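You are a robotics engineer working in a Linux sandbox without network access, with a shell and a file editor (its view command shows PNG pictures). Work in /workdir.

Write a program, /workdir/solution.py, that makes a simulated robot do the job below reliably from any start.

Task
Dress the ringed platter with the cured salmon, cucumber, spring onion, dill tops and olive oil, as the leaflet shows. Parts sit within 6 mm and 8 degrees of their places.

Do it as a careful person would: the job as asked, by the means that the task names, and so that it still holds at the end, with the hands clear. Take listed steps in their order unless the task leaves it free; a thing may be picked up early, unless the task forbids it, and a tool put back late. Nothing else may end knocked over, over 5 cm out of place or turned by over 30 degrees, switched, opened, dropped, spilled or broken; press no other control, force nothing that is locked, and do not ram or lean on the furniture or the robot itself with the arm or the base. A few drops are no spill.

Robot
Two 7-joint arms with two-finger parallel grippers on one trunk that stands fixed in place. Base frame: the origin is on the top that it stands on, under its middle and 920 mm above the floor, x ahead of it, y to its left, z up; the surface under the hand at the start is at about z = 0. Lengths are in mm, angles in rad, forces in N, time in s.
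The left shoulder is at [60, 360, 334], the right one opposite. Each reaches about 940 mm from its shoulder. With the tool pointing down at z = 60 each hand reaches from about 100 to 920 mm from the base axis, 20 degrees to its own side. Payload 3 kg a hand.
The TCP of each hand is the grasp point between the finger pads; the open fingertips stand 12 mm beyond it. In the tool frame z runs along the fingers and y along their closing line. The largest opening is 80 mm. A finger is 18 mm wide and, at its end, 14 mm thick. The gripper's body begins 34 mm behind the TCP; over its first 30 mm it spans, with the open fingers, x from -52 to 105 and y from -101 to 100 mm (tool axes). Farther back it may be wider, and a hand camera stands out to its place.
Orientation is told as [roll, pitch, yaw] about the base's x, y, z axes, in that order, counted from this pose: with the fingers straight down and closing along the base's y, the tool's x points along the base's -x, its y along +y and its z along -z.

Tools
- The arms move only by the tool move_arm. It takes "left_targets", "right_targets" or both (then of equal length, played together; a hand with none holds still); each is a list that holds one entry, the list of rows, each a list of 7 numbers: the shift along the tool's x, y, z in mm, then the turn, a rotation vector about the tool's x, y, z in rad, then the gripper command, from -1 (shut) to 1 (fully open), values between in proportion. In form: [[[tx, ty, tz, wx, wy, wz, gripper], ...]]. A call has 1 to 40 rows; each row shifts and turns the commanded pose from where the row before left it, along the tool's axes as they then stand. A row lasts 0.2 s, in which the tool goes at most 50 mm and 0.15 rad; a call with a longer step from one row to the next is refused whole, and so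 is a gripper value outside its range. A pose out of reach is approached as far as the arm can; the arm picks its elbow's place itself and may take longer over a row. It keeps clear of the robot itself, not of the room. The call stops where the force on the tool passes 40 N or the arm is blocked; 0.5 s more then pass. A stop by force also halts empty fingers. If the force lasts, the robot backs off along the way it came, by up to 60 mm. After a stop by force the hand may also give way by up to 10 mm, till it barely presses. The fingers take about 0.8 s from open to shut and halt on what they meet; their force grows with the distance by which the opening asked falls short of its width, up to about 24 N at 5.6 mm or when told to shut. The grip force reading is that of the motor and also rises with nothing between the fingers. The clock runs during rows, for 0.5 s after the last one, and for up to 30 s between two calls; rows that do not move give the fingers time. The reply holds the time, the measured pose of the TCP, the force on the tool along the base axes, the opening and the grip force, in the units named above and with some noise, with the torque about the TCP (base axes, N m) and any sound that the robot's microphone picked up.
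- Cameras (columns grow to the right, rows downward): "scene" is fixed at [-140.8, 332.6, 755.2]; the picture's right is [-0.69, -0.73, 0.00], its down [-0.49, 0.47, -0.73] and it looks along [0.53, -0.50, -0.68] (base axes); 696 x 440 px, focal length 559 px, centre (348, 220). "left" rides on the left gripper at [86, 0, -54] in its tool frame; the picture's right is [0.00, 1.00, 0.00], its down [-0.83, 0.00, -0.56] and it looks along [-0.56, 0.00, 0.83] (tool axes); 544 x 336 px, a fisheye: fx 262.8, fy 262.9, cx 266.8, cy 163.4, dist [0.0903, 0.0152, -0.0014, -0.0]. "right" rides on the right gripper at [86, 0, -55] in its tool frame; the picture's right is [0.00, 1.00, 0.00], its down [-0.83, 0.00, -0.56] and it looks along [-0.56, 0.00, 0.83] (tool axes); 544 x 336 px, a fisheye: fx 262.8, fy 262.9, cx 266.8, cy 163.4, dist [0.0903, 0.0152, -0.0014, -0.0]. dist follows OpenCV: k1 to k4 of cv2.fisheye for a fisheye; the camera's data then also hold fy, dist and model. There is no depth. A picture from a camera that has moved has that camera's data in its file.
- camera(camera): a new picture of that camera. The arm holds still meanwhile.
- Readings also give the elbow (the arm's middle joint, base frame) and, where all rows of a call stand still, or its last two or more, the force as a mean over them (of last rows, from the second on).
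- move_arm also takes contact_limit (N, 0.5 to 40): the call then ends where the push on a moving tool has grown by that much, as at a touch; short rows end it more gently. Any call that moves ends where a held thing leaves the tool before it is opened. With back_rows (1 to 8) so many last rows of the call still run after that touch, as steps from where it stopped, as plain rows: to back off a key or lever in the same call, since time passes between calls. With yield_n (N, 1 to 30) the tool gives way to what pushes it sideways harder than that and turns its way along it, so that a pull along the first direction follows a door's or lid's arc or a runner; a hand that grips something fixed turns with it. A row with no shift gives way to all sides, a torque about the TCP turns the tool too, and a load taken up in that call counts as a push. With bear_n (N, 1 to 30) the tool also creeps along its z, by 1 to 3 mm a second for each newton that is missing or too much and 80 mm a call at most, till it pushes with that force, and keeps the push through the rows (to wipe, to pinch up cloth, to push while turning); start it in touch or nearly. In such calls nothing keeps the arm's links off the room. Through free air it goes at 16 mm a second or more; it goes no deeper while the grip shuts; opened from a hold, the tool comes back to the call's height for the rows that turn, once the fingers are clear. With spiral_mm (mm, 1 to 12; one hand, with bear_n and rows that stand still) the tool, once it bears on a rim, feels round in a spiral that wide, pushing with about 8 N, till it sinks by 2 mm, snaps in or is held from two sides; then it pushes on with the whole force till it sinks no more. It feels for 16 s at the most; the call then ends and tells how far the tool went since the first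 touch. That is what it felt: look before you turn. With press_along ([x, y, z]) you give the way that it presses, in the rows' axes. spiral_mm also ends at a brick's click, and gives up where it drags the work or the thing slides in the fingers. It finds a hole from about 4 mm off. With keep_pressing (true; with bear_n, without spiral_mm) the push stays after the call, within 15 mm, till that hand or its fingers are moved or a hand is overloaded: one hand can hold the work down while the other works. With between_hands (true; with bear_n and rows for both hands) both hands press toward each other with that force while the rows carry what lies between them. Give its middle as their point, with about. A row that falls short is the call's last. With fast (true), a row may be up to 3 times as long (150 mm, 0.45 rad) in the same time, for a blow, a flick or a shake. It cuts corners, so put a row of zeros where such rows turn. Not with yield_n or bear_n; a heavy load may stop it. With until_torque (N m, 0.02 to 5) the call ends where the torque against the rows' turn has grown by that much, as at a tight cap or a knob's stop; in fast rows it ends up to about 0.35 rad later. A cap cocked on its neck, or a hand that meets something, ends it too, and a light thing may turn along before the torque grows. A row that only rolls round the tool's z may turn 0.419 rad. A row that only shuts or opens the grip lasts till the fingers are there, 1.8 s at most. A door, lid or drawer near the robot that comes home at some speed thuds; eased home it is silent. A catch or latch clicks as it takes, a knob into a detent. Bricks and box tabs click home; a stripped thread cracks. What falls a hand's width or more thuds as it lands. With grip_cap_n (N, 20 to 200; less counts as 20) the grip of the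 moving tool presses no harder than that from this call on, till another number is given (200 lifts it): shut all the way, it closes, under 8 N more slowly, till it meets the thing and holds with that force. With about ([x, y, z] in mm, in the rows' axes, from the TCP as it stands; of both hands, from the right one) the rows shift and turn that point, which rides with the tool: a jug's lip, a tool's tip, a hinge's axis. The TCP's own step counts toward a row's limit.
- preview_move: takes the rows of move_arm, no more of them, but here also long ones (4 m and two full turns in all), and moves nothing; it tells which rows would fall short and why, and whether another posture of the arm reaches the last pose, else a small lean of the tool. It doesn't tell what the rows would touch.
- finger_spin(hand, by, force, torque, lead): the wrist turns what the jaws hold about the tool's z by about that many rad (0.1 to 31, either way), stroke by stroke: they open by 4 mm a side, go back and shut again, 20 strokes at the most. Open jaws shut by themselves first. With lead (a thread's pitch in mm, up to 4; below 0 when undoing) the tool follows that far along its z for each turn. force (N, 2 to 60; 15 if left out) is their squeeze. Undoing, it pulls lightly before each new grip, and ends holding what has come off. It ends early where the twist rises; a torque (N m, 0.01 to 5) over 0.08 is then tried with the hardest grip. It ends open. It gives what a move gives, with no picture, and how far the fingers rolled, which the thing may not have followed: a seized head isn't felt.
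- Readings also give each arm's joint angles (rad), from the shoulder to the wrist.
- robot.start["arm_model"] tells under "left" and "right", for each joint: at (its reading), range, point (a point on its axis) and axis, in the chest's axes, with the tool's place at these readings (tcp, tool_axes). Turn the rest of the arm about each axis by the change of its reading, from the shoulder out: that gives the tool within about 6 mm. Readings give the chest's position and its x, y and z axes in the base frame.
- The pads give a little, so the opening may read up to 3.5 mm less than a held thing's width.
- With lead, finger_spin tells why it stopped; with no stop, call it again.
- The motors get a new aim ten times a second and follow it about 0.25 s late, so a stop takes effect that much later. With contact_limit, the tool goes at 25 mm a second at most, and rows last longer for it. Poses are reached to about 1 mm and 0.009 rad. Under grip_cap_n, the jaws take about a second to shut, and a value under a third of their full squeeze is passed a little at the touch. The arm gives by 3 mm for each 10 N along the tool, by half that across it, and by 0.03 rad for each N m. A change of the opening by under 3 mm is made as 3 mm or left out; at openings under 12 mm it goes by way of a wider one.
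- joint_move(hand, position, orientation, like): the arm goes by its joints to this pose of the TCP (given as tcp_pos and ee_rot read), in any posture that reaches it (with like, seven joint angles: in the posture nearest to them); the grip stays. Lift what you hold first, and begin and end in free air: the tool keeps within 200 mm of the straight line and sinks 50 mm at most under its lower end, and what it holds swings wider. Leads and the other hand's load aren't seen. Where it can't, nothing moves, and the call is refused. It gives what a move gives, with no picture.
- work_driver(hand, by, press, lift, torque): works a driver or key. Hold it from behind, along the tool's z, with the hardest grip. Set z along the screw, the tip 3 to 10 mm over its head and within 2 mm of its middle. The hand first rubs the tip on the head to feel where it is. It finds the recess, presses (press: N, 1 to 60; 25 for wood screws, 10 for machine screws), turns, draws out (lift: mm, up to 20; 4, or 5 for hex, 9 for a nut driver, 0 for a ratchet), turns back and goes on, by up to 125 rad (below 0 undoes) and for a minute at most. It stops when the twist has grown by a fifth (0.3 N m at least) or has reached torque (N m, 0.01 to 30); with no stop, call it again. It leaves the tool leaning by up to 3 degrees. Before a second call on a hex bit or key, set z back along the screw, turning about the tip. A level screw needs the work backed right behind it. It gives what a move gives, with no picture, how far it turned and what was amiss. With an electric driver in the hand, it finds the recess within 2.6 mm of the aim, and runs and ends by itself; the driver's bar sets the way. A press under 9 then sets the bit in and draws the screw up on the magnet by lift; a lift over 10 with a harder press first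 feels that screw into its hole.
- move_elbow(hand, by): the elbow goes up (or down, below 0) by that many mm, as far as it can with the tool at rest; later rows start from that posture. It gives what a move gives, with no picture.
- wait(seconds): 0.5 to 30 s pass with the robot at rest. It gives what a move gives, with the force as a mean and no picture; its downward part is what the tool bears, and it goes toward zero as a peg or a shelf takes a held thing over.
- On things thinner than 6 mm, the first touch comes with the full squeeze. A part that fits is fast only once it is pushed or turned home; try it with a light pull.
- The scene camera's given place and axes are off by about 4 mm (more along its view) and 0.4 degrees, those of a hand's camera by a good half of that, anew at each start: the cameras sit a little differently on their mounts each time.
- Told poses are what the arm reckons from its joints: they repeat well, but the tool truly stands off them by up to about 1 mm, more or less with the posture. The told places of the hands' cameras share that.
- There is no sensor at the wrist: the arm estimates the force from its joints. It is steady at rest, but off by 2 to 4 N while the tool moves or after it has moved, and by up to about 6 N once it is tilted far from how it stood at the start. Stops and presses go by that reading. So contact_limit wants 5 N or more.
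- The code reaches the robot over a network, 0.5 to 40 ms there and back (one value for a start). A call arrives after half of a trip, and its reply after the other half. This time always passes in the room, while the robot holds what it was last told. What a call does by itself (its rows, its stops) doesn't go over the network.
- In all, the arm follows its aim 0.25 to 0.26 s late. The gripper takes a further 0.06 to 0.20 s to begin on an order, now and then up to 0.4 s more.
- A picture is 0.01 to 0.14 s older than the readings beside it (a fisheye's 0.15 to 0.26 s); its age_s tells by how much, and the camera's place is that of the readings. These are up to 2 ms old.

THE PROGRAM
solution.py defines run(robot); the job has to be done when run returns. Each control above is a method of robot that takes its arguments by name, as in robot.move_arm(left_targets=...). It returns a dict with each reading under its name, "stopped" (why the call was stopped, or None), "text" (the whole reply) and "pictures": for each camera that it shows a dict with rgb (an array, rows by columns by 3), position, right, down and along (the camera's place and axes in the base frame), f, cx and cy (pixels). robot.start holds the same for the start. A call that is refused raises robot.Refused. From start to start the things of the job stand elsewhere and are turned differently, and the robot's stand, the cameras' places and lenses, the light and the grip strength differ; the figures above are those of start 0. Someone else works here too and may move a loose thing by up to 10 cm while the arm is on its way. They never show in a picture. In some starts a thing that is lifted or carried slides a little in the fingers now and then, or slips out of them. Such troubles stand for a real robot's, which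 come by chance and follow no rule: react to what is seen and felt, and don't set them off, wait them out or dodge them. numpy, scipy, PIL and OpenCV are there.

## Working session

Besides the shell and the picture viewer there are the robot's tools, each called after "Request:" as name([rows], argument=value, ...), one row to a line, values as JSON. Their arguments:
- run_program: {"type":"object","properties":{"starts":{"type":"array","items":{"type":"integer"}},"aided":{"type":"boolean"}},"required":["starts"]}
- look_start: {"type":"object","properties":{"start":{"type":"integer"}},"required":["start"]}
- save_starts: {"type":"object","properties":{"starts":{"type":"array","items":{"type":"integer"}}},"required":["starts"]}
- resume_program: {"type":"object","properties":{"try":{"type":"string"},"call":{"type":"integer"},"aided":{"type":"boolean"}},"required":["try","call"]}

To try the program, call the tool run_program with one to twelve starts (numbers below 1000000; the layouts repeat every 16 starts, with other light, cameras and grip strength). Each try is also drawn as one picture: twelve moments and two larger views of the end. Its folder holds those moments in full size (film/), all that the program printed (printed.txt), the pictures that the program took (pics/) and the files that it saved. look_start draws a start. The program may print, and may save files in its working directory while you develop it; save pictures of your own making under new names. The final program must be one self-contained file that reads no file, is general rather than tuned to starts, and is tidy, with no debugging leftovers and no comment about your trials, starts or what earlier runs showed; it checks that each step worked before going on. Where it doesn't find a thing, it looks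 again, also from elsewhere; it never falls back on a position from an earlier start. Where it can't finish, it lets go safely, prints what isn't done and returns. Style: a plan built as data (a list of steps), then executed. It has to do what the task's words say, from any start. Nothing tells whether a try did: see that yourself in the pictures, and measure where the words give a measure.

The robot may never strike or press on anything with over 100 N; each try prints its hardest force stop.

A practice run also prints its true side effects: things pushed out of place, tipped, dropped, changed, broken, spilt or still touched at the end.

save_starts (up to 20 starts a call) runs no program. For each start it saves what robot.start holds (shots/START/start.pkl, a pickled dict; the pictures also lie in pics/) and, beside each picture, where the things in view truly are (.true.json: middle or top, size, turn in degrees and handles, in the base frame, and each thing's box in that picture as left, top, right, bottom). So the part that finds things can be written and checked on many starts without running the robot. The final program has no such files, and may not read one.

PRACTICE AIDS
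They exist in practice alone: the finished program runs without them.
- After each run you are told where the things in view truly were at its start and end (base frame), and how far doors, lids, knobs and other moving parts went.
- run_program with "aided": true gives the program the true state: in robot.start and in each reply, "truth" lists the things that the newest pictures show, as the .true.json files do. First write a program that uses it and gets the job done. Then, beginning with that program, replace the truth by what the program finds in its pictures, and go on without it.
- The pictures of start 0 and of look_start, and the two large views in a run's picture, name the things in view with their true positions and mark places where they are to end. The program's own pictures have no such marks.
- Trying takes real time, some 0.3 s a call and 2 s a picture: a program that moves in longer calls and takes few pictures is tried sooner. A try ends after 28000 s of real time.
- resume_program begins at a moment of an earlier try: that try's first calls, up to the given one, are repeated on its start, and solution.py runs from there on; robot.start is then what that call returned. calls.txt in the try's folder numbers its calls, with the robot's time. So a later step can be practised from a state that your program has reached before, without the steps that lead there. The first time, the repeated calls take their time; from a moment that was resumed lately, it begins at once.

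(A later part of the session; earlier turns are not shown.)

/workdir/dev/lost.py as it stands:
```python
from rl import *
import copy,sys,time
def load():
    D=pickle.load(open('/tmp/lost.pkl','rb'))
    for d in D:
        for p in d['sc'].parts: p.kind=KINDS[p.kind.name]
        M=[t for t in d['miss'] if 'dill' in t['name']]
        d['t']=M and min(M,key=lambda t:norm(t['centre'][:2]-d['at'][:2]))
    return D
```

```bash
cd /workdir/dev; sed -n 205,270p src/60_arm.py; sed -n 312,375p src/60_arm.py; cat t77.py
```

```text
            raise Setback(f"no clear way for the {self.side} arm")
        for q in route:
            self.joint_move(q)

    def travel_to_any(self, tools, costs):
        """Go to the handiest of the tool poses that is clear, and return its number."""
        setback, tries = Setback(f"no clear posture for the {self.side} arm"), 0
        roomy = (self.travel_room(tools, self.load) > 4) & (self.column_gap(tools) > BODY_MARGIN)
        hand, rest = self.chain.hand[::2], self.other_balls(self.other.q, *self.other.claimed)
        for batch in batches(np.flatnonzero(roomy), 200):
            gaps = ball_gap(carried(tools[batch], hand[:, :3]), hand[:, 3], rest[:, :3], rest[:, 3])
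            roomy[batch] = gaps > BODY_MARGIN + 6
        for q, index in self.ranked_postures(tools, np.where(roomy, costs, np.inf), self.q):
            clear = np.flatnonzero((self.slack(q) > 4).all(-1))
            if len(clear):
                try:
                    self.travel(q[clear[0]])
                    return index[clear[0]]
                except Setback as reason:
                    setback, tries = reason, tries + 1
                    if tries == 3:
                        break
        raise setback

    def park(self):
        """Go high up to the arm's own side, unless it is there."""
        if np.abs(self.q - self.parked).max() > 0.2:
            self.travel(self.parked)

    def take_the_floor(self):
        """Get the other arm out of the way."""
        try:
            self.other.park()
        except Setback:
            self.park()
            self.other.park()

    # -- straight moves and the grip

    def rows(self, target):
        """Rows for a straight move from where the tool is."""
        change = inverse(self.tool) @ target
        spin = rotation_vector(change[:3, :3])
        count = int(np.clip(np.ceil(max(norm(change[:3, 3]) / 5, norm(spin) / 0.05)), 1, 40))
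        return [[*(rotation_matrix(-spin * k / count) @ change[:3, 3] / count).tolist(),
                 *(spin / count).tolist(), self.asked_gap / 40 - 1] for k in range(count)]

    def play(self, rows, **options):
        return self.read(self.robot.move_arm(**{f"{self.side}_targets": [rows]}, **options))

    def move(self, target):
        """Go straight to the target, unless a touch stops the tool twice at the same place.

        Returns by how much the tool stays short of it.
        """
        short = np.inf
        for _ in range(5):
            stopped = self.play(self.rows(target), contact_limit=TOUCH_FORCE)["stopped"]
            before, short = short, norm((target - self.tool)[:3, 3])
            if short < (1.5 if stopped else 0.4) or short > before - 1.5:
                break
        return short

    def rest(self):
        self.read(self.robot.wait(seconds=0.5))

    def check_unshifted(self):
        """Look whether the load has slewed toward a finger, which the hand's camera sees well."""
        known = self.load.moved(self.tool)
        seen, agreement = fit(known, [self.look()], self.scene, HELD)
        if abs((seen.foot - known.foot) @ self.tool[:3, 1]) > 1.7 or 0 < agreement < 0.3:
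            raise Setback("it has shifted in the fingers")

    # -- looking

    def look(self):
        self.rest()
        picture = self.robot.camera(camera=self.side)["pictures"][self.side]
        own = self.chain.owner <= 5
        bodies = np.vstack([np.c_[self.chain.balls(self.q), self.chain.radii][own],
                            self.other_balls(self.other.q, margin=0)])
        return View(picture, self.lens, self.tool, self.gap, bodies)

    def look_down(self, eye, bearing):
        """A picture straight down from `eye`, its long side about along the bearing."""
        options = [(side + off, lean) for side in (-90, 90) for off in (-30, 0, 30)
                   for lean in (38, 25)]
        rotations = np.array([attitude(bearing + yaw * DEG, lean * DEG) for yaw, lean in options])
        costs = np.array([abs(abs(yaw) - 90) / 20 - lean / 10 for yaw, lean in options])
        self.travel_to_any(pose(eye - rotations @ self.mount[:3, 3], rotations), costs)
        return self.look()

    def look_at(self, target, distance, slant, unlike=(), toward=()):
        self.go_to_see(target, distance, slant, unlike, toward)
        return self.look()

    def go_to_see(self, target, distance, slant, unlike, toward):
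        """Aim the camera at the target from about that far, and about `slant` off the vertical.

        It looks from another side than the views in `unlike`, and by preference from
        one of the sides in `toward`.
        """
        options = [(heading(side * DEG), step) for side in range(0, 360, 20) for step in range(7)]
        sides, steps = (np.array(column) for column in zip(*options))
        slants = np.interp(steps, (0, 4), (slant, max(slant, 58 * DEG)))[:, None]
        lines = np.sin(slants) * sides + np.cos(slants) * UP
        eyes = target + lines * (distance * (1 + 0.12 * steps))[:, None]
        costs = 1.2 * steps
        if len(toward):
            costs += 4 * np.min([angle_between(sides, side) for side in toward], 0) ** 2
        for view in unlike:
            costs += 9 * np.maximum(1.3 * slant - angle_between(lines, view.eye - target), 0)
        sight = np.linspace(target + 60 * lines, eyes, 16, axis=1)
        costs += 20 * (self.scene.column_distance(sight).min(-1) < 25)
        hand = self.other.chain.hand
        for tool in self.other.chain.tool_pose(np.array([self.other.q, *self.other.claimed[1:]])):
            costs += 3 * ramp(ball_gap(sight, 0, carried(tool, hand[:, :3]), hand[:, 3]), 12, 2)
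        if self.scene.leaflet is not None:
            costs += 20 * (self.scene.leaflet_distance(sight).min(-1) < 10)
            aimed_at = [part for part in self.scene.parts if norm(part.middle - target) < 20]
            near = target + circle(12, -3, 6)
            costs += [4 * self.scene.hides(near, eye, aimed_at).mean() for eye in eyes]
        turns = [(attitude(yaw * DEG, lean * DEG), abs(lean) / 80)
                 for yaw in range(0, 360, 20) for lean in range(-48, 49, 16)]
        rotations = np.array([rotation for rotation, _ in turns])
        tools = pose(eyes[:, None] - rotations @ self.mount[:3, 3], rotations)
        spot = self.lens.project(carried(inverse(tools @ self.mount), target[None])[..., 0, :])
        off = norm((spot - self.lens.centre - (0, 5)) / (190, 85))
        costs = costs[:, None] + [cost for _, cost in turns] + off ** 2
        self.travel_to_any(tools[off < 1], costs[off < 1])
import sys
from rl import *
D=[]
for d in sorted([f[:-7] for f in glob.glob('/workdir/runs/05[3-9]_start*/dev.txt')]):
    name=d.split('/')[-2]
    if 'search' not in open(d+'dev.txt').read(): continue
    try: r=Run(name)
    except Exception: continue
    for k in [k for k,e in enumerate(r.L[:-4]) if 'search_round' in e['tag'] and 'search_round' not in r.L[k-1]['tag']]:
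        sc=r.scene(k);T={tuple(t['centre']):t for i in range(4) for t in r.L[k+i]['truth']}
        miss=[t for c,t in T.items() if 'platter' not in t['name'] and not any(p.kind.name[-4:]==t['name'][-4:] and norm(p.middle-c)<14 for p in sc.parts)]
        j=max(i for i in range(k) if any(a['load'] for a in r.L[i]['arms'].values()));a=[a for a in r.L[j]['arms'].values() if a['load']][0]
        D.append(dict(name=name[:3]+'_'+name[-3:],k=k,sc=sc,vs=[r.view(k+i) for i in range(4)],miss=miss,at=cooked(a['load']).moved(a['tool']).middle))
        if len(D)>25: print(len(D)-1,D[-1]['name'],k,a['load'][0][-4:],D[-1]['at'].round(),[(t['name'][-4:],t['centre'],t['tilt'],round(norm(t['centre'][:2]-sc.platter[:2,3]))) for t in miss])
pickle.dump(D,open('/tmp/lost.pkl','wb'))
```

```bash
cd /workdir/dev; sed -n 1,36p src/30_scene.py; sed -i 's/05\[3-9\]_start\*/0[56][0-9]_start*/; s/    name=d.split(.\/.)\[-2\]/&\n    if name<"053": continue/; s/len(D)>25/len(D)>50/' t77.py; OMP_NUM_THREADS=1 python3 t77.py | cut -c1-150 | tail -22; cat t79.py
```

```text
# ---------------------------------------------------------------- the things on the counter

# The opening at which the pads touch a part, by how much they close further to hold it, from which
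# force on it is held well, by how much a looser grip is tightened, and which force would harm it.
Pinch = namedtuple("Pinch", "width bite least step most", defaults=[1.0, np.inf])


@dataclass(frozen=True)
class Kind:
    """A kind of part. All are round; heights run along the axis from the lower end."""
    name: str
    colour: str
    bulk: tuple       # cylinders (from, to, radius) that enclose it
    outline: tuple    # circles (height, radius) that span what the cameras measure
    handle: tuple     # the heights between which the pads may hold it
    pinch: Pinch
    rim: tuple = ()   # height, radius and width of a bright band on its top
    crown: tuple = ()  # circles that span its leaves

    @property
    def height(self):
        return self.bulk[-1][1]

    @property
    def radius(self):
        return self.bulk[-1][2]

    @property
    def slender(self):
        return len(self.bulk) > 1


OIL = Kind("olive oil dish", "yellow", ((0, 27, 24.5),), ((17, 21.0), (27, 21.8)),
           (10, 27), Pinch(48.0, 3.0, 2.0), rim=(27, 23.2, 2.0))
CUP = Kind("cucumber cup", "green", ((0, 26, 23),), ((0, 22.8), (25.7, 22.8)),
           (8, 26), Pinch(46.0, 3.0, 2.0), rim=(25.7, 20.0, 6.0))
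50 060_190 51  cup [292. -34.  82.] [(' cup', [311.0, -38.0, 19.0], 19, 138)]
51 060_195 61  cup [297. -51.  81.] [(' cup', [282.0, -13.0, 25.0], 10, 128)]
52 060_198 67  cup [ 314. -366.   77.] [(' cup', [308.0, -352.0, 27.0], 0, 53)]
53 062_207 31 dish [ 411. -182.   78.] []
54 063_207 41 roll [ 490. -281.   81.] [('roll', [488.0, -282.0, 15.0], 0, 213)]
55 064_224 43  cup [329. -59.  83.] []
56 064_225 140 roll [ 248. -438.   80.] []
57 064_226 149 roll [ 460. -343.   81.] []
58 064_230 136 roll [ 302. -565.   78.] []
59 064_230 264  top [ 325. -376.  109.] []
60 065_211 41 roll [ 316. -365.   79.] [('roll', [317.0, -366.0, 23.0], 0, 244)]
from lost import *
D=load();ims=[];labs=[]
COLOURS['x']=lambda r,g,b: ramp((g-1.6*r+0.45*b)/(g+3),0.12,0.26)*(b<0.9*g)
for n in (1,8,9,15,25,33,34,42,46,49):
    d=D[n];c=np.array(d['t']['centre']);v=d['vs'][0]
    ims.append(crop(v,c,58,260)[0])
    for v in d['vs'][:2]:
        m=v.mask('x');g=v.mask('green');v.rgb=(np.dstack([m,np.maximum(m,.4*g),m])*255).astype(np.uint8);ims.append(crop(v,c,58,260)[0])
mont(ims,6,'../v/a.png')
```

```bash
cd /workdir/dev; wc -l src/*.py; cat mk.sh; cat ed.py; cat src/85_cook.py
```

```text
    24 src/00_head.py
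   103 src/10_geom.py
   150 src/20_chain.py
   213 src/30_scene.py
   141 src/40_view.py
   171 src/50_counter.py
   153 src/52_fit.py
   268 src/54_detect.py
   375 src/60_arm.py
   286 src/70_grasp.py
   201 src/80_lookout.py
   428 src/85_cook.py
  2513 total
#!/bin/bash
# usage: mk.sh out file...   joins the source parts
out=$1; shift
python3 - "$out" "$@" <<'P'
import sys
open(sys.argv[1],'w').write('\n\n'.join(open(f).read().rstrip('\n')+'\n' for f in sys.argv[2:]))
P
def sub(f,a,b,n=1):
    import glob
    f=glob.glob(f'/workdir/dev/src/{f}*')[0] if f[0].isdigit() else f
    s=open(f).read(); assert a in s,(f,a); assert n==0 or s.count(a)==1,(f,a,s.count(a)); open(f,'w').write(s.replace(a,b))
def cut(f,a,b,new):
    "replace from a up to (not including) b"
    import glob
    f=glob.glob(f'/workdir/dev/src/{f}*')[0] if f[0].isdigit() else f
    s=open(f).read(); i=s.index(a); j=s.index(b,i+1) if b else len(s); open(f,'w').write(s[:i]+new+s[j:])
# ---------------------------------------------------------------- dressing the platter

# A part of this kind goes on that ring (None: the middle one), into that part, at that height.
Step = namedtuple("Step", "kind ring into level")
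CUP_RINGS, CURL_RINGS = (0, 2, 4), (1, 3, 5)
CUP_FLOOR = PLATTER_FLOOR + 9.0
PLAN = [
    Step(OIL, None, None, PLATTER_FLOOR),
    *(Step(CUP, ring, None, PLATTER_FLOOR) for ring in CUP_RINGS),
    *(Step(CURL, ring, None, PLATTER_FLOOR) for ring in CURL_RINGS),
    *(Step(SALMON, ring, CUP, CUP_FLOOR) for ring in CUP_RINGS),
    *(Step(ONION, ring, CURL, PLATTER_FLOOR) for ring in CURL_RINGS),
    *(Step(DILL, ring, SALMON, CUP_FLOOR) for ring in CUP_RINGS),
]
ATTEMPTS, RAISINGS = 9, 3
HOVER = 7.0   # how far above its receiver a part waits to be lined up
PLACE_TOLERANCE, TILT_TOLERANCE = 5.5, 7 * DEG  # those asked for, less the error of measuring
# A dill top that is let go in the middle of its hole falls askew, so its stem is laid along the
# hole's wall on its bushy side. Roll and cup are set off the other way to make up for that.
DILL_OFFSET = 3.3
SET_OFF = {CUP: 1.2, SALMON: 4.0}
LOW_HOVER = 2.0     # how far above the floor a roll or a dill top is moved aside
SHOWING_SPOTS = [(150, 0, 150), (150, 60, 160), (100, 30, 200), (60, 90, 200)]  # from the platter
GENTLE_STEP = 3.05  # the least step by which the fingers open


def describe(step):
    ring = "the middle ring" if step.ring is None else f"ring {step.ring + 1}"
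    return f"the {step.kind.name} on {ring}"


class Cook:
    """Carries out the steps of a plan."""

    def __init__(self, robot, plan):
        self.scene = Scene()
        self.arms = right, left = [Arm(robot, side, self.scene) for side in ("right", "left")]
        right.other, left.other = left, right
        self.lookout = Lookout(self.arms, self.scene)
        self.attempts = dict.fromkeys(plan, 0)

    def carry_out(self):
        self.lookout.survey()
        while due := self.due_steps():
            self.attempt(due[0])
            if not self.due_steps():
                self.lookout.look_over_platter()

    def due_steps(self):
        return [step for step, attempts in self.attempts.items()
                if attempts < ATTEMPTS and not self.is_done(step)
                and (step.into is None or self.receiver(step))]

    def is_done(self, step):
        return any(part.step == step for part in self.scene.parts)

    def receiver(self, step):
        return next((part for part in self.scene.parts
                     if part.step and part.step[:2] == (step.into, step.ring)), None)

    def place(self, step):
        """Where the leaflet wants the foot of the step's part."""
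        offset = 0 if step.ring is None else RING_CIRCLE * heading(step.ring * np.pi / 3)
        return carried(self.scene.platter, (offset + step.level * UP)[None])[0]

    def aim(self, step):
        away = TO_BUSHY_SIDE @ self.scene.platter[:3, 0]
        return self.place(step) + SET_OFF.get(step.kind, 0) * away

    def seat(self, step):
        """Where the foot has to go to enter its receiver."""
        receiver = self.receiver(step)
        if receiver is None:
            return Seat(self.aim(step), RING_TOP - step.level)
        top = receiver.at(receiver.kind.height)
        foot = np.r_[top[:2], step.level]
        belly = unit((self.place(step) - foot) @ TO_BUSHY_SIDE - self.scene.platter[:3, 0])
        return Seat(foot, top[2] - step.level, belly if step.kind is DILL else None)

    def fulfils(self, part, step):
        off = part.middle - self.place(step) - part.kind.height / 2 * UP
        return norm(off[:2]) < PLACE_TOLERANCE and off[2] < 3 and part.tilt < TILT_TOLERANCE

    def occupant(self, step):
        """The loose part that stands in the step's place, freshly measured, or None."""
        for part in self.scene.loose_parts(step.kind):
            if (norm(part.foot - self.place(step)) < 15
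                    and measure_seated(part, self.lookout.views_round(part.middle), self.scene)):
                return part
        return None

    def can_seat(self, arm, step):
        return (arm.load.kind is step.kind
                and find_delivery(arm, arm.q, arm.load, arm.opening, self.seat(step)) is not None)

    def attempt(self, step):
        self.attempts[step] += 1
        if any(arm.load and not self.can_seat(arm, step) for arm in self.arms):
            self.empty_hands()
        try:
            holder = next((arm for arm in self.arms if arm.load), None) or self.fetch(step)
            if holder:
                self.deliver(holder, step)
        except Setback as setback:
            print(f"{describe(step)}: {setback}")
            self.notice_losses(step)
            if self.attempts[step] % 3 == 0:
                self.empty_hands()

    def fetch(self, step):
        """Get a part for the step into a hand that can seat it, and return that arm.

        Returns None if a part turns out to sit in the step's place already.
        """
        if step.kind is DILL:
            self.lookout.measure_from_above(self.receiver(step))
        seat = self.seat(step)
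        near = seat.foot
        for _ in range(4):
            part = self.occupant(step) or self.lookout.find(step.kind, near)
            if self.fulfils(part, step):
                part.step = step
                return None
            part.failures += 1
            grasp = self.choose_grasp(part, seat)
            self.take(part, grasp)
            if grasp.goal is seat:
                return grasp.arm
            near = self.put_down(grasp.arm, grasp.goal).middle
        raise Setback("it does not come to lie handy")

    def choose_grasp(self, part, seat):
        """The best grasp; with narrower margins only for a part that has had its other chances."""
        for cramped in (False, True)[:1 + (part.failures > 2)]:
            self.scene.cramped = cramped
            if grasp := plan_grasp(self.arms, part, seat):
                return grasp
        raise Setback(f"no hand can take the {part.kind.name} where it is")

    def grip(self, part, grasp):
        """Close the fingers on the part. Returns the free tool pose from which they came."""
        arm, scene, name = grasp.arm, self.scene, part.kind.name
        arm.take_the_floor()
        arm.travel(grasp.approach.posture)
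        view, top = arm.look(), arm.tool
        seen, agreement = fit(part, [view], scene, LEVEL, [part])
        shift = (seen.middle - part.middle) * (agreement > FAIR_AGREEMENT)
        if part.kind.slender:  # one view tells its place only across the line of sight
            across = unit(np.cross(part.axis, view.eye - part.middle) * [1, 1, 0])
            shift = across * (shift @ across)
        if is_gone(part, [view], scene) or norm(shift) > 5:
            raise Setback(f"the {name} is not where it was")
        target = shifted(grasp.approach.tool, shift)
        try:
            arm.set_gap(grasp.holds.opening)
            arm.move(shifted(target, unit(grasp.approach.way) * (part.kind.radius + 15)))
            if arm.move(target) > 2:
                raise Setback(f"the fingers met something on their way to the {name}")
            arm.squeeze(grasp.holds)
        except Setback:
            arm.move(top)
            raise
        part.foot = part.foot + shift
        return top

    def take(self, part, grasp):
        arm = grasp.arm
        arm.shunned.append(grasp.approach.tool)  # unless it works out
        top = self.grip(part, grasp)
        arm.load, arm.opening = centred(part.moved(inverse(arm.tool))), grasp.holds.opening
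        self.scene.parts.remove(part)
        arm.move(top)
        arm.check_grip()
        arm.shunned.pop()

    def bring(self, arm, goal):
        """Carry the load to the free point above the goal."""
        delivery = find_delivery(arm, arm.q, arm.load, arm.opening, goal)
        if delivery is None:
            raise Setback(f"the {arm.side} hand cannot set its part down as it holds it")
        arm.take_the_floor()
        arm.travel(delivery.posture)
        arm.check_grip()
        return delivery

    def release(self, arm, way, gently):
        while gently and arm.asked_gap < arm.opening - 2 * GENTLE_STEP:
            arm.set_gap(arm.asked_gap + GENTLE_STEP)
            arm.rest()
        arm.set_gap(arm.opening)
        arm.move(shifted(arm.tool, way))
        arm.set_gap(80)

    def let_go(self, arm, way):
        """Open the fingers, draw back, and enter the part in the scene."""
        part, arm.load = arm.load.moved(arm.tool), None
        self.scene.parts.append(part)
        self.release(arm, way, gently=part.kind is DILL)
        return part

    def put_down(self, arm, goal):
        delivery = self.bring(arm, goal)
        arm.move(delivery.tool)
        return self.let_go(arm, delivery.way)

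    def deliver(self, arm, step):
        """Seat the load, with the other hand's camera helping, and check the result."""
        seat, watchers = self.seat(step), []
        if step.kind is DILL:
            self.show_load(arm)
        delivery = self.bring(arm, seat)
        try:
            if step.kind is DILL:
                self.plant(arm, step, delivery.tool)
            else:
                watchers = self.post_watcher(arm, delivery, seat.foot + (seat.depth + 10) * UP)
                self.insert(arm, step, delivery.tool, watchers)
        except Setback:
            if not arm.has_grip():
                arm.set_gap(arm.opening)
            arm.move(shifted(delivery.tool, delivery.way))
            raise
        if not self.verify(self.let_go(arm, delivery.way), step, watchers):
            raise Setback("it does not sit in its place")

    def show_load(self, arm):
        """Hold the load up beyond the platter, and measure it with both cameras at right angles."""
        spots = self.scene.platter[:3, 3] + SHOWING_SPOTS
        own_side = np.sign(arm.chain.shoulder[1])
        tools = np.concatenate([Seat(spot, 0).tools(arm, arm.load)[0] for spot in spots])
        costs = 12 * angle_between(tools[:, :3, 0] * [1, 1, 0], heading(own_side * 40 * DEG)) ** 2
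        arm.take_the_floor()
        arm.travel_to_any(tools, costs + np.linspace(0, 6, len(tools)))
        arm.check_grip()
        across = arm.tool[:3, 1] * -np.sign(own_side * arm.tool[1, 1])
        arm.other.go_to_see(arm.load.moved(arm.tool).at(20), 190, 88 * DEG, (), [across])
        self.measure_load(arm, self.lookout.platter_views([arm, arm.other]))

    def post_watcher(self, arm, delivery, point):
        """Aim the other hand's camera at the point, from its own side. Returns who can see it."""
        watcher, watchers = arm.other, [arm]
        side = unit((watcher.chain.shoulder - point) * [1, 1, 0])
        across = arm.tool[:3, 1] * np.sign(arm.tool[:3, 1] @ side)
        near_by = (watcher.tool[:3, 3] - point) * [1, 1, 0]
        arm.claimed = arm.chain.follow(arm.q[None], -delivery.way, 2)[0][0]
        for distance, slant, toward in ((240, 60, side + 0.7 * across), (280, 45, side),
                                        (380, 50, near_by)):
            with suppress(Setback):
                watcher.go_to_see(point, distance, slant * DEG, (), [toward])
                watchers.append(watcher)
                break
        arm.claimed = []
        return watchers

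    def insert(self, arm, step, planned, watchers):
        """Line the load up just above its receiver, and lower it in."""
        height = (self.seat(step).depth + HOVER) * UP
        for _ in range(4):
            arm.check_grip()
            views = self.lookout.platter_views(watchers)
            self.measure_load(arm, views)
            target = self.line_up(arm, step, planned, views)
            correction = norm((shifted(target, height) - arm.tool)[:3, 3])
            arm.move(shifted(target, height))
            if correction < 2.5:
                break
        if step.kind is ONION:
            foot = arm.load.foot
            arm.move(shifted(target, height - 2 * HOVER * UP))
            self.measure_load(arm, self.lookout.platter_views(watchers))
            if norm(arm.load.foot - foot) > 5:
                raise Setback("it has missed the hole")
        if step.kind is SALMON:
            self.lower(arm, shifted(target, LOW_HOVER * UP))
            target = shifted(target, self.aim(step) - self.seat(step).foot)
            arm.move(shifted(target, LOW_HOVER * UP))
        self.lower(arm, target)

    def plant(self, arm, step, planned):
        """Lower a dill top into its roll by stages, as long as it stays put in the fingers."""
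        seat = self.seat(step)
        for height in (2 * HOVER, HOVER / 2):
            target = self.line_up(arm, step, planned, self.lookout.platter_views([arm]))
            arm.move(shifted(target, (seat.depth + height) * UP))
        for height in (seat.depth - HOVER, LOW_HOVER):
            arm.check_unshifted()
            self.lower(arm, shifted(target, height * UP))
        self.stand_against_wall(arm, target, seat.foot, bushy_side(arm.load.moved(target)))
        arm.check_grip()

    def lower(self, arm, target):
        short = arm.move(target)
        arm.check_grip()
        if short > 2.5:
            raise Setback(f"it stopped {short:.0f} mm above its seat")

    def stand_against_wall(self, arm, centred_tool, foot, side):
        """Slide a dill top's foot to the wall of its hole, plant it, and let the head follow."""
        foot_first = pose(foot + DILL_OFFSET * side, turn(unit(np.cross(side, UP)), DEG))
        target = foot_first @ pose(-foot) @ centred_tool
        for shift in (LOW_HOVER * UP, -1.5 * UP, side - 1.5 * UP):
            arm.move(shifted(target, shift))

    def line_up(self, arm, step, planned, views):
        """The tool pose near `planned` that seats the load, if the views show its receiver."""
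        receiver = self.receiver(step)
        with_load = replace(self.scene, parts=self.scene.parts + [arm.load.moved(arm.tool)])
        if receiver and is_gone(receiver, views, with_load):
            receiver.step = None
            raise Setback(f"the {receiver.kind.name} is not where it was")
        rotation = swing(planned[:3, :3] @ arm.load.axis, UP) @ planned[:3, :3]
        foot = self.seat(step).foot + 0.7 * UP
        target = pose(foot - rotation @ arm.load.foot - arm.error, rotation)
        change = inverse(planned) @ target
        if (norm(change[:3, 3]) > 15 or norm(rotation_vector(change[:3, :3])) > 14 * DEG
                or not arm.fits_at(target)):
            raise Setback("it has shifted in the fingers")
        return target

    def measure_load(self, arm, views):
        """Bring up to date how the part sits in the fingers; it may have slid or swung there."""
        tool = shifted(arm.tool, arm.error)
        guess = arm.load.moved(tool)
        precise = guess.kind.slender and len(views) > 1
        held, agreement = found = fit(guess, views, self.scene, HELD if precise else SLID)
        if agreement < 0.3 or not precise and norm(held.middle - guess.middle) < 2.5:
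            held = guess
        if agreement < (0.6 if precise else 0.3) and guess.kind is not OIL:
            swings = pose(rotation=turn(np.eye(3)[1], np.arange(-60, 61, 15) * DEG))
            fits = [fit(arm.load.moved(frame), views, self.scene, ROUGH) for frame in tool @ swings]
            counts = [agreeing_edges(*entry, views, self.scene) * (entry[1] > 0.6) for entry in fits]
            if max(counts) > agreeing_edges(*found, views, self.scene) + 35:
                held = fits[np.argmax(counts)][0]
        arm.load = held.moved(inverse(tool))

    def verify(self, part, step, watchers=()):
        """Count the step as done if the part is seen to sit in its place, at once or close by."""
        def sits(views):
            return measure_seated(part, views, self.scene) and self.fulfils(part, step)

        if step.kind is DILL:
            self.straighten(part, step)
        elif (watchers and sits(self.lookout.platter_views(watchers))
              or sits(close_views := self.lookout.views_round(part.middle))):
            part.step = step
        elif step.into:
            measure_seated(self.receiver(step), close_views, self.scene)
        return self.is_done(step)

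    def straighten(self, dill, step):
        """Count the step as done if the dill top stands in its roll, and raise it if it leans."""
        roll = self.receiver(step)
        for raisings in range(RAISINGS + 1):
            if raisings:
                with suppress(Setback):
                    self.stand_up(dill, roll)
            views = self.lookout.views_of_planted(roll)
            measure_seated(roll, views, self.scene)
            dill.step = step if measure_planted(dill, roll, views) else None
            if dill.step is None or dill.tilt < TILT_TOLERANCE:
                return
        print(f"May still lean: {describe(step)}")

    def stand_up(self, dill, roll):
        """Take a leaning dill top by its head and plant it anew, without drawing it out."""
        arm, approach, holds, _, _ = plan_regrip(self.arms, dill)
        arm.take_the_floor()
        arm.travel(approach.posture)
        self.lookout.platter_views([arm])
        tool, arm.opening = shifted(approach.tool, -arm.error), holds.opening
        raising = pose(roll.foot, swing(dill.axis, UP)) @ pose(-dill.foot)
        arm.set_gap(holds.opening)
        with suppress(Setback):
            if arm.move(tool) < 2:
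                arm.squeeze(holds)
                self.stand_against_wall(arm, raising @ tool, roll.foot, bushy_side(dill))
        self.release(arm, approach.way, gently=True)

    def notice_losses(self, step):
        """Look for any part that has left the fingers, and for the platter if it has moved."""
        if self.lookout.platter_lost:
            self.lookout.find_platter_again()
        for arm in self.arms:
            if arm.load and not arm.has_grip():
                fallen, arm.load = arm.load.moved(arm.tool), None
                arm.set_gap(80)
                with suppress(Setback):
                    if not self.has_fallen_into_place(fallen, step):
                        self.lookout.search_round(fallen.middle)

    def has_fallen_into_place(self, fallen, step):
        part = replace(fallen, foot=self.seat(step).foot, axis=UP)
        self.scene.parts.append(part)
        with suppress(Setback):
            self.verify(part, step)
        if part.step is None:
            self.scene.parts.remove(part)
        return self.is_done(step)

    def empty_hands(self):
        """Set down what the hands hold: on a free spot, or else right where they are."""
        for arm in self.arms:
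            for standing in (True, False):
                if arm.load and not (standing and arm.load.kind.slender):
                    with suppress(Setback):
                        self.put_down(arm, Stopover(free_spots(arm, arm.load), standing))
            if arm.load:
                way = arm.headroom() * UP
                arm.move(shifted(arm.tool, -way))
                self.let_go(arm, way)

    def step_back(self):
        self.empty_hands()
        for arm in self.arms:
            with suppress(Setback):
                arm.take_the_floor()


def run(robot):
    cook = Cook(robot, PLAN)
    try:
        cook.carry_out()
    except Setback as setback:
        print(f"Stopping: {setback}")
    cook.step_back()
    for step in PLAN:
        if not cook.is_done(step):
            print(f"Not done: {describe(step)}")
```

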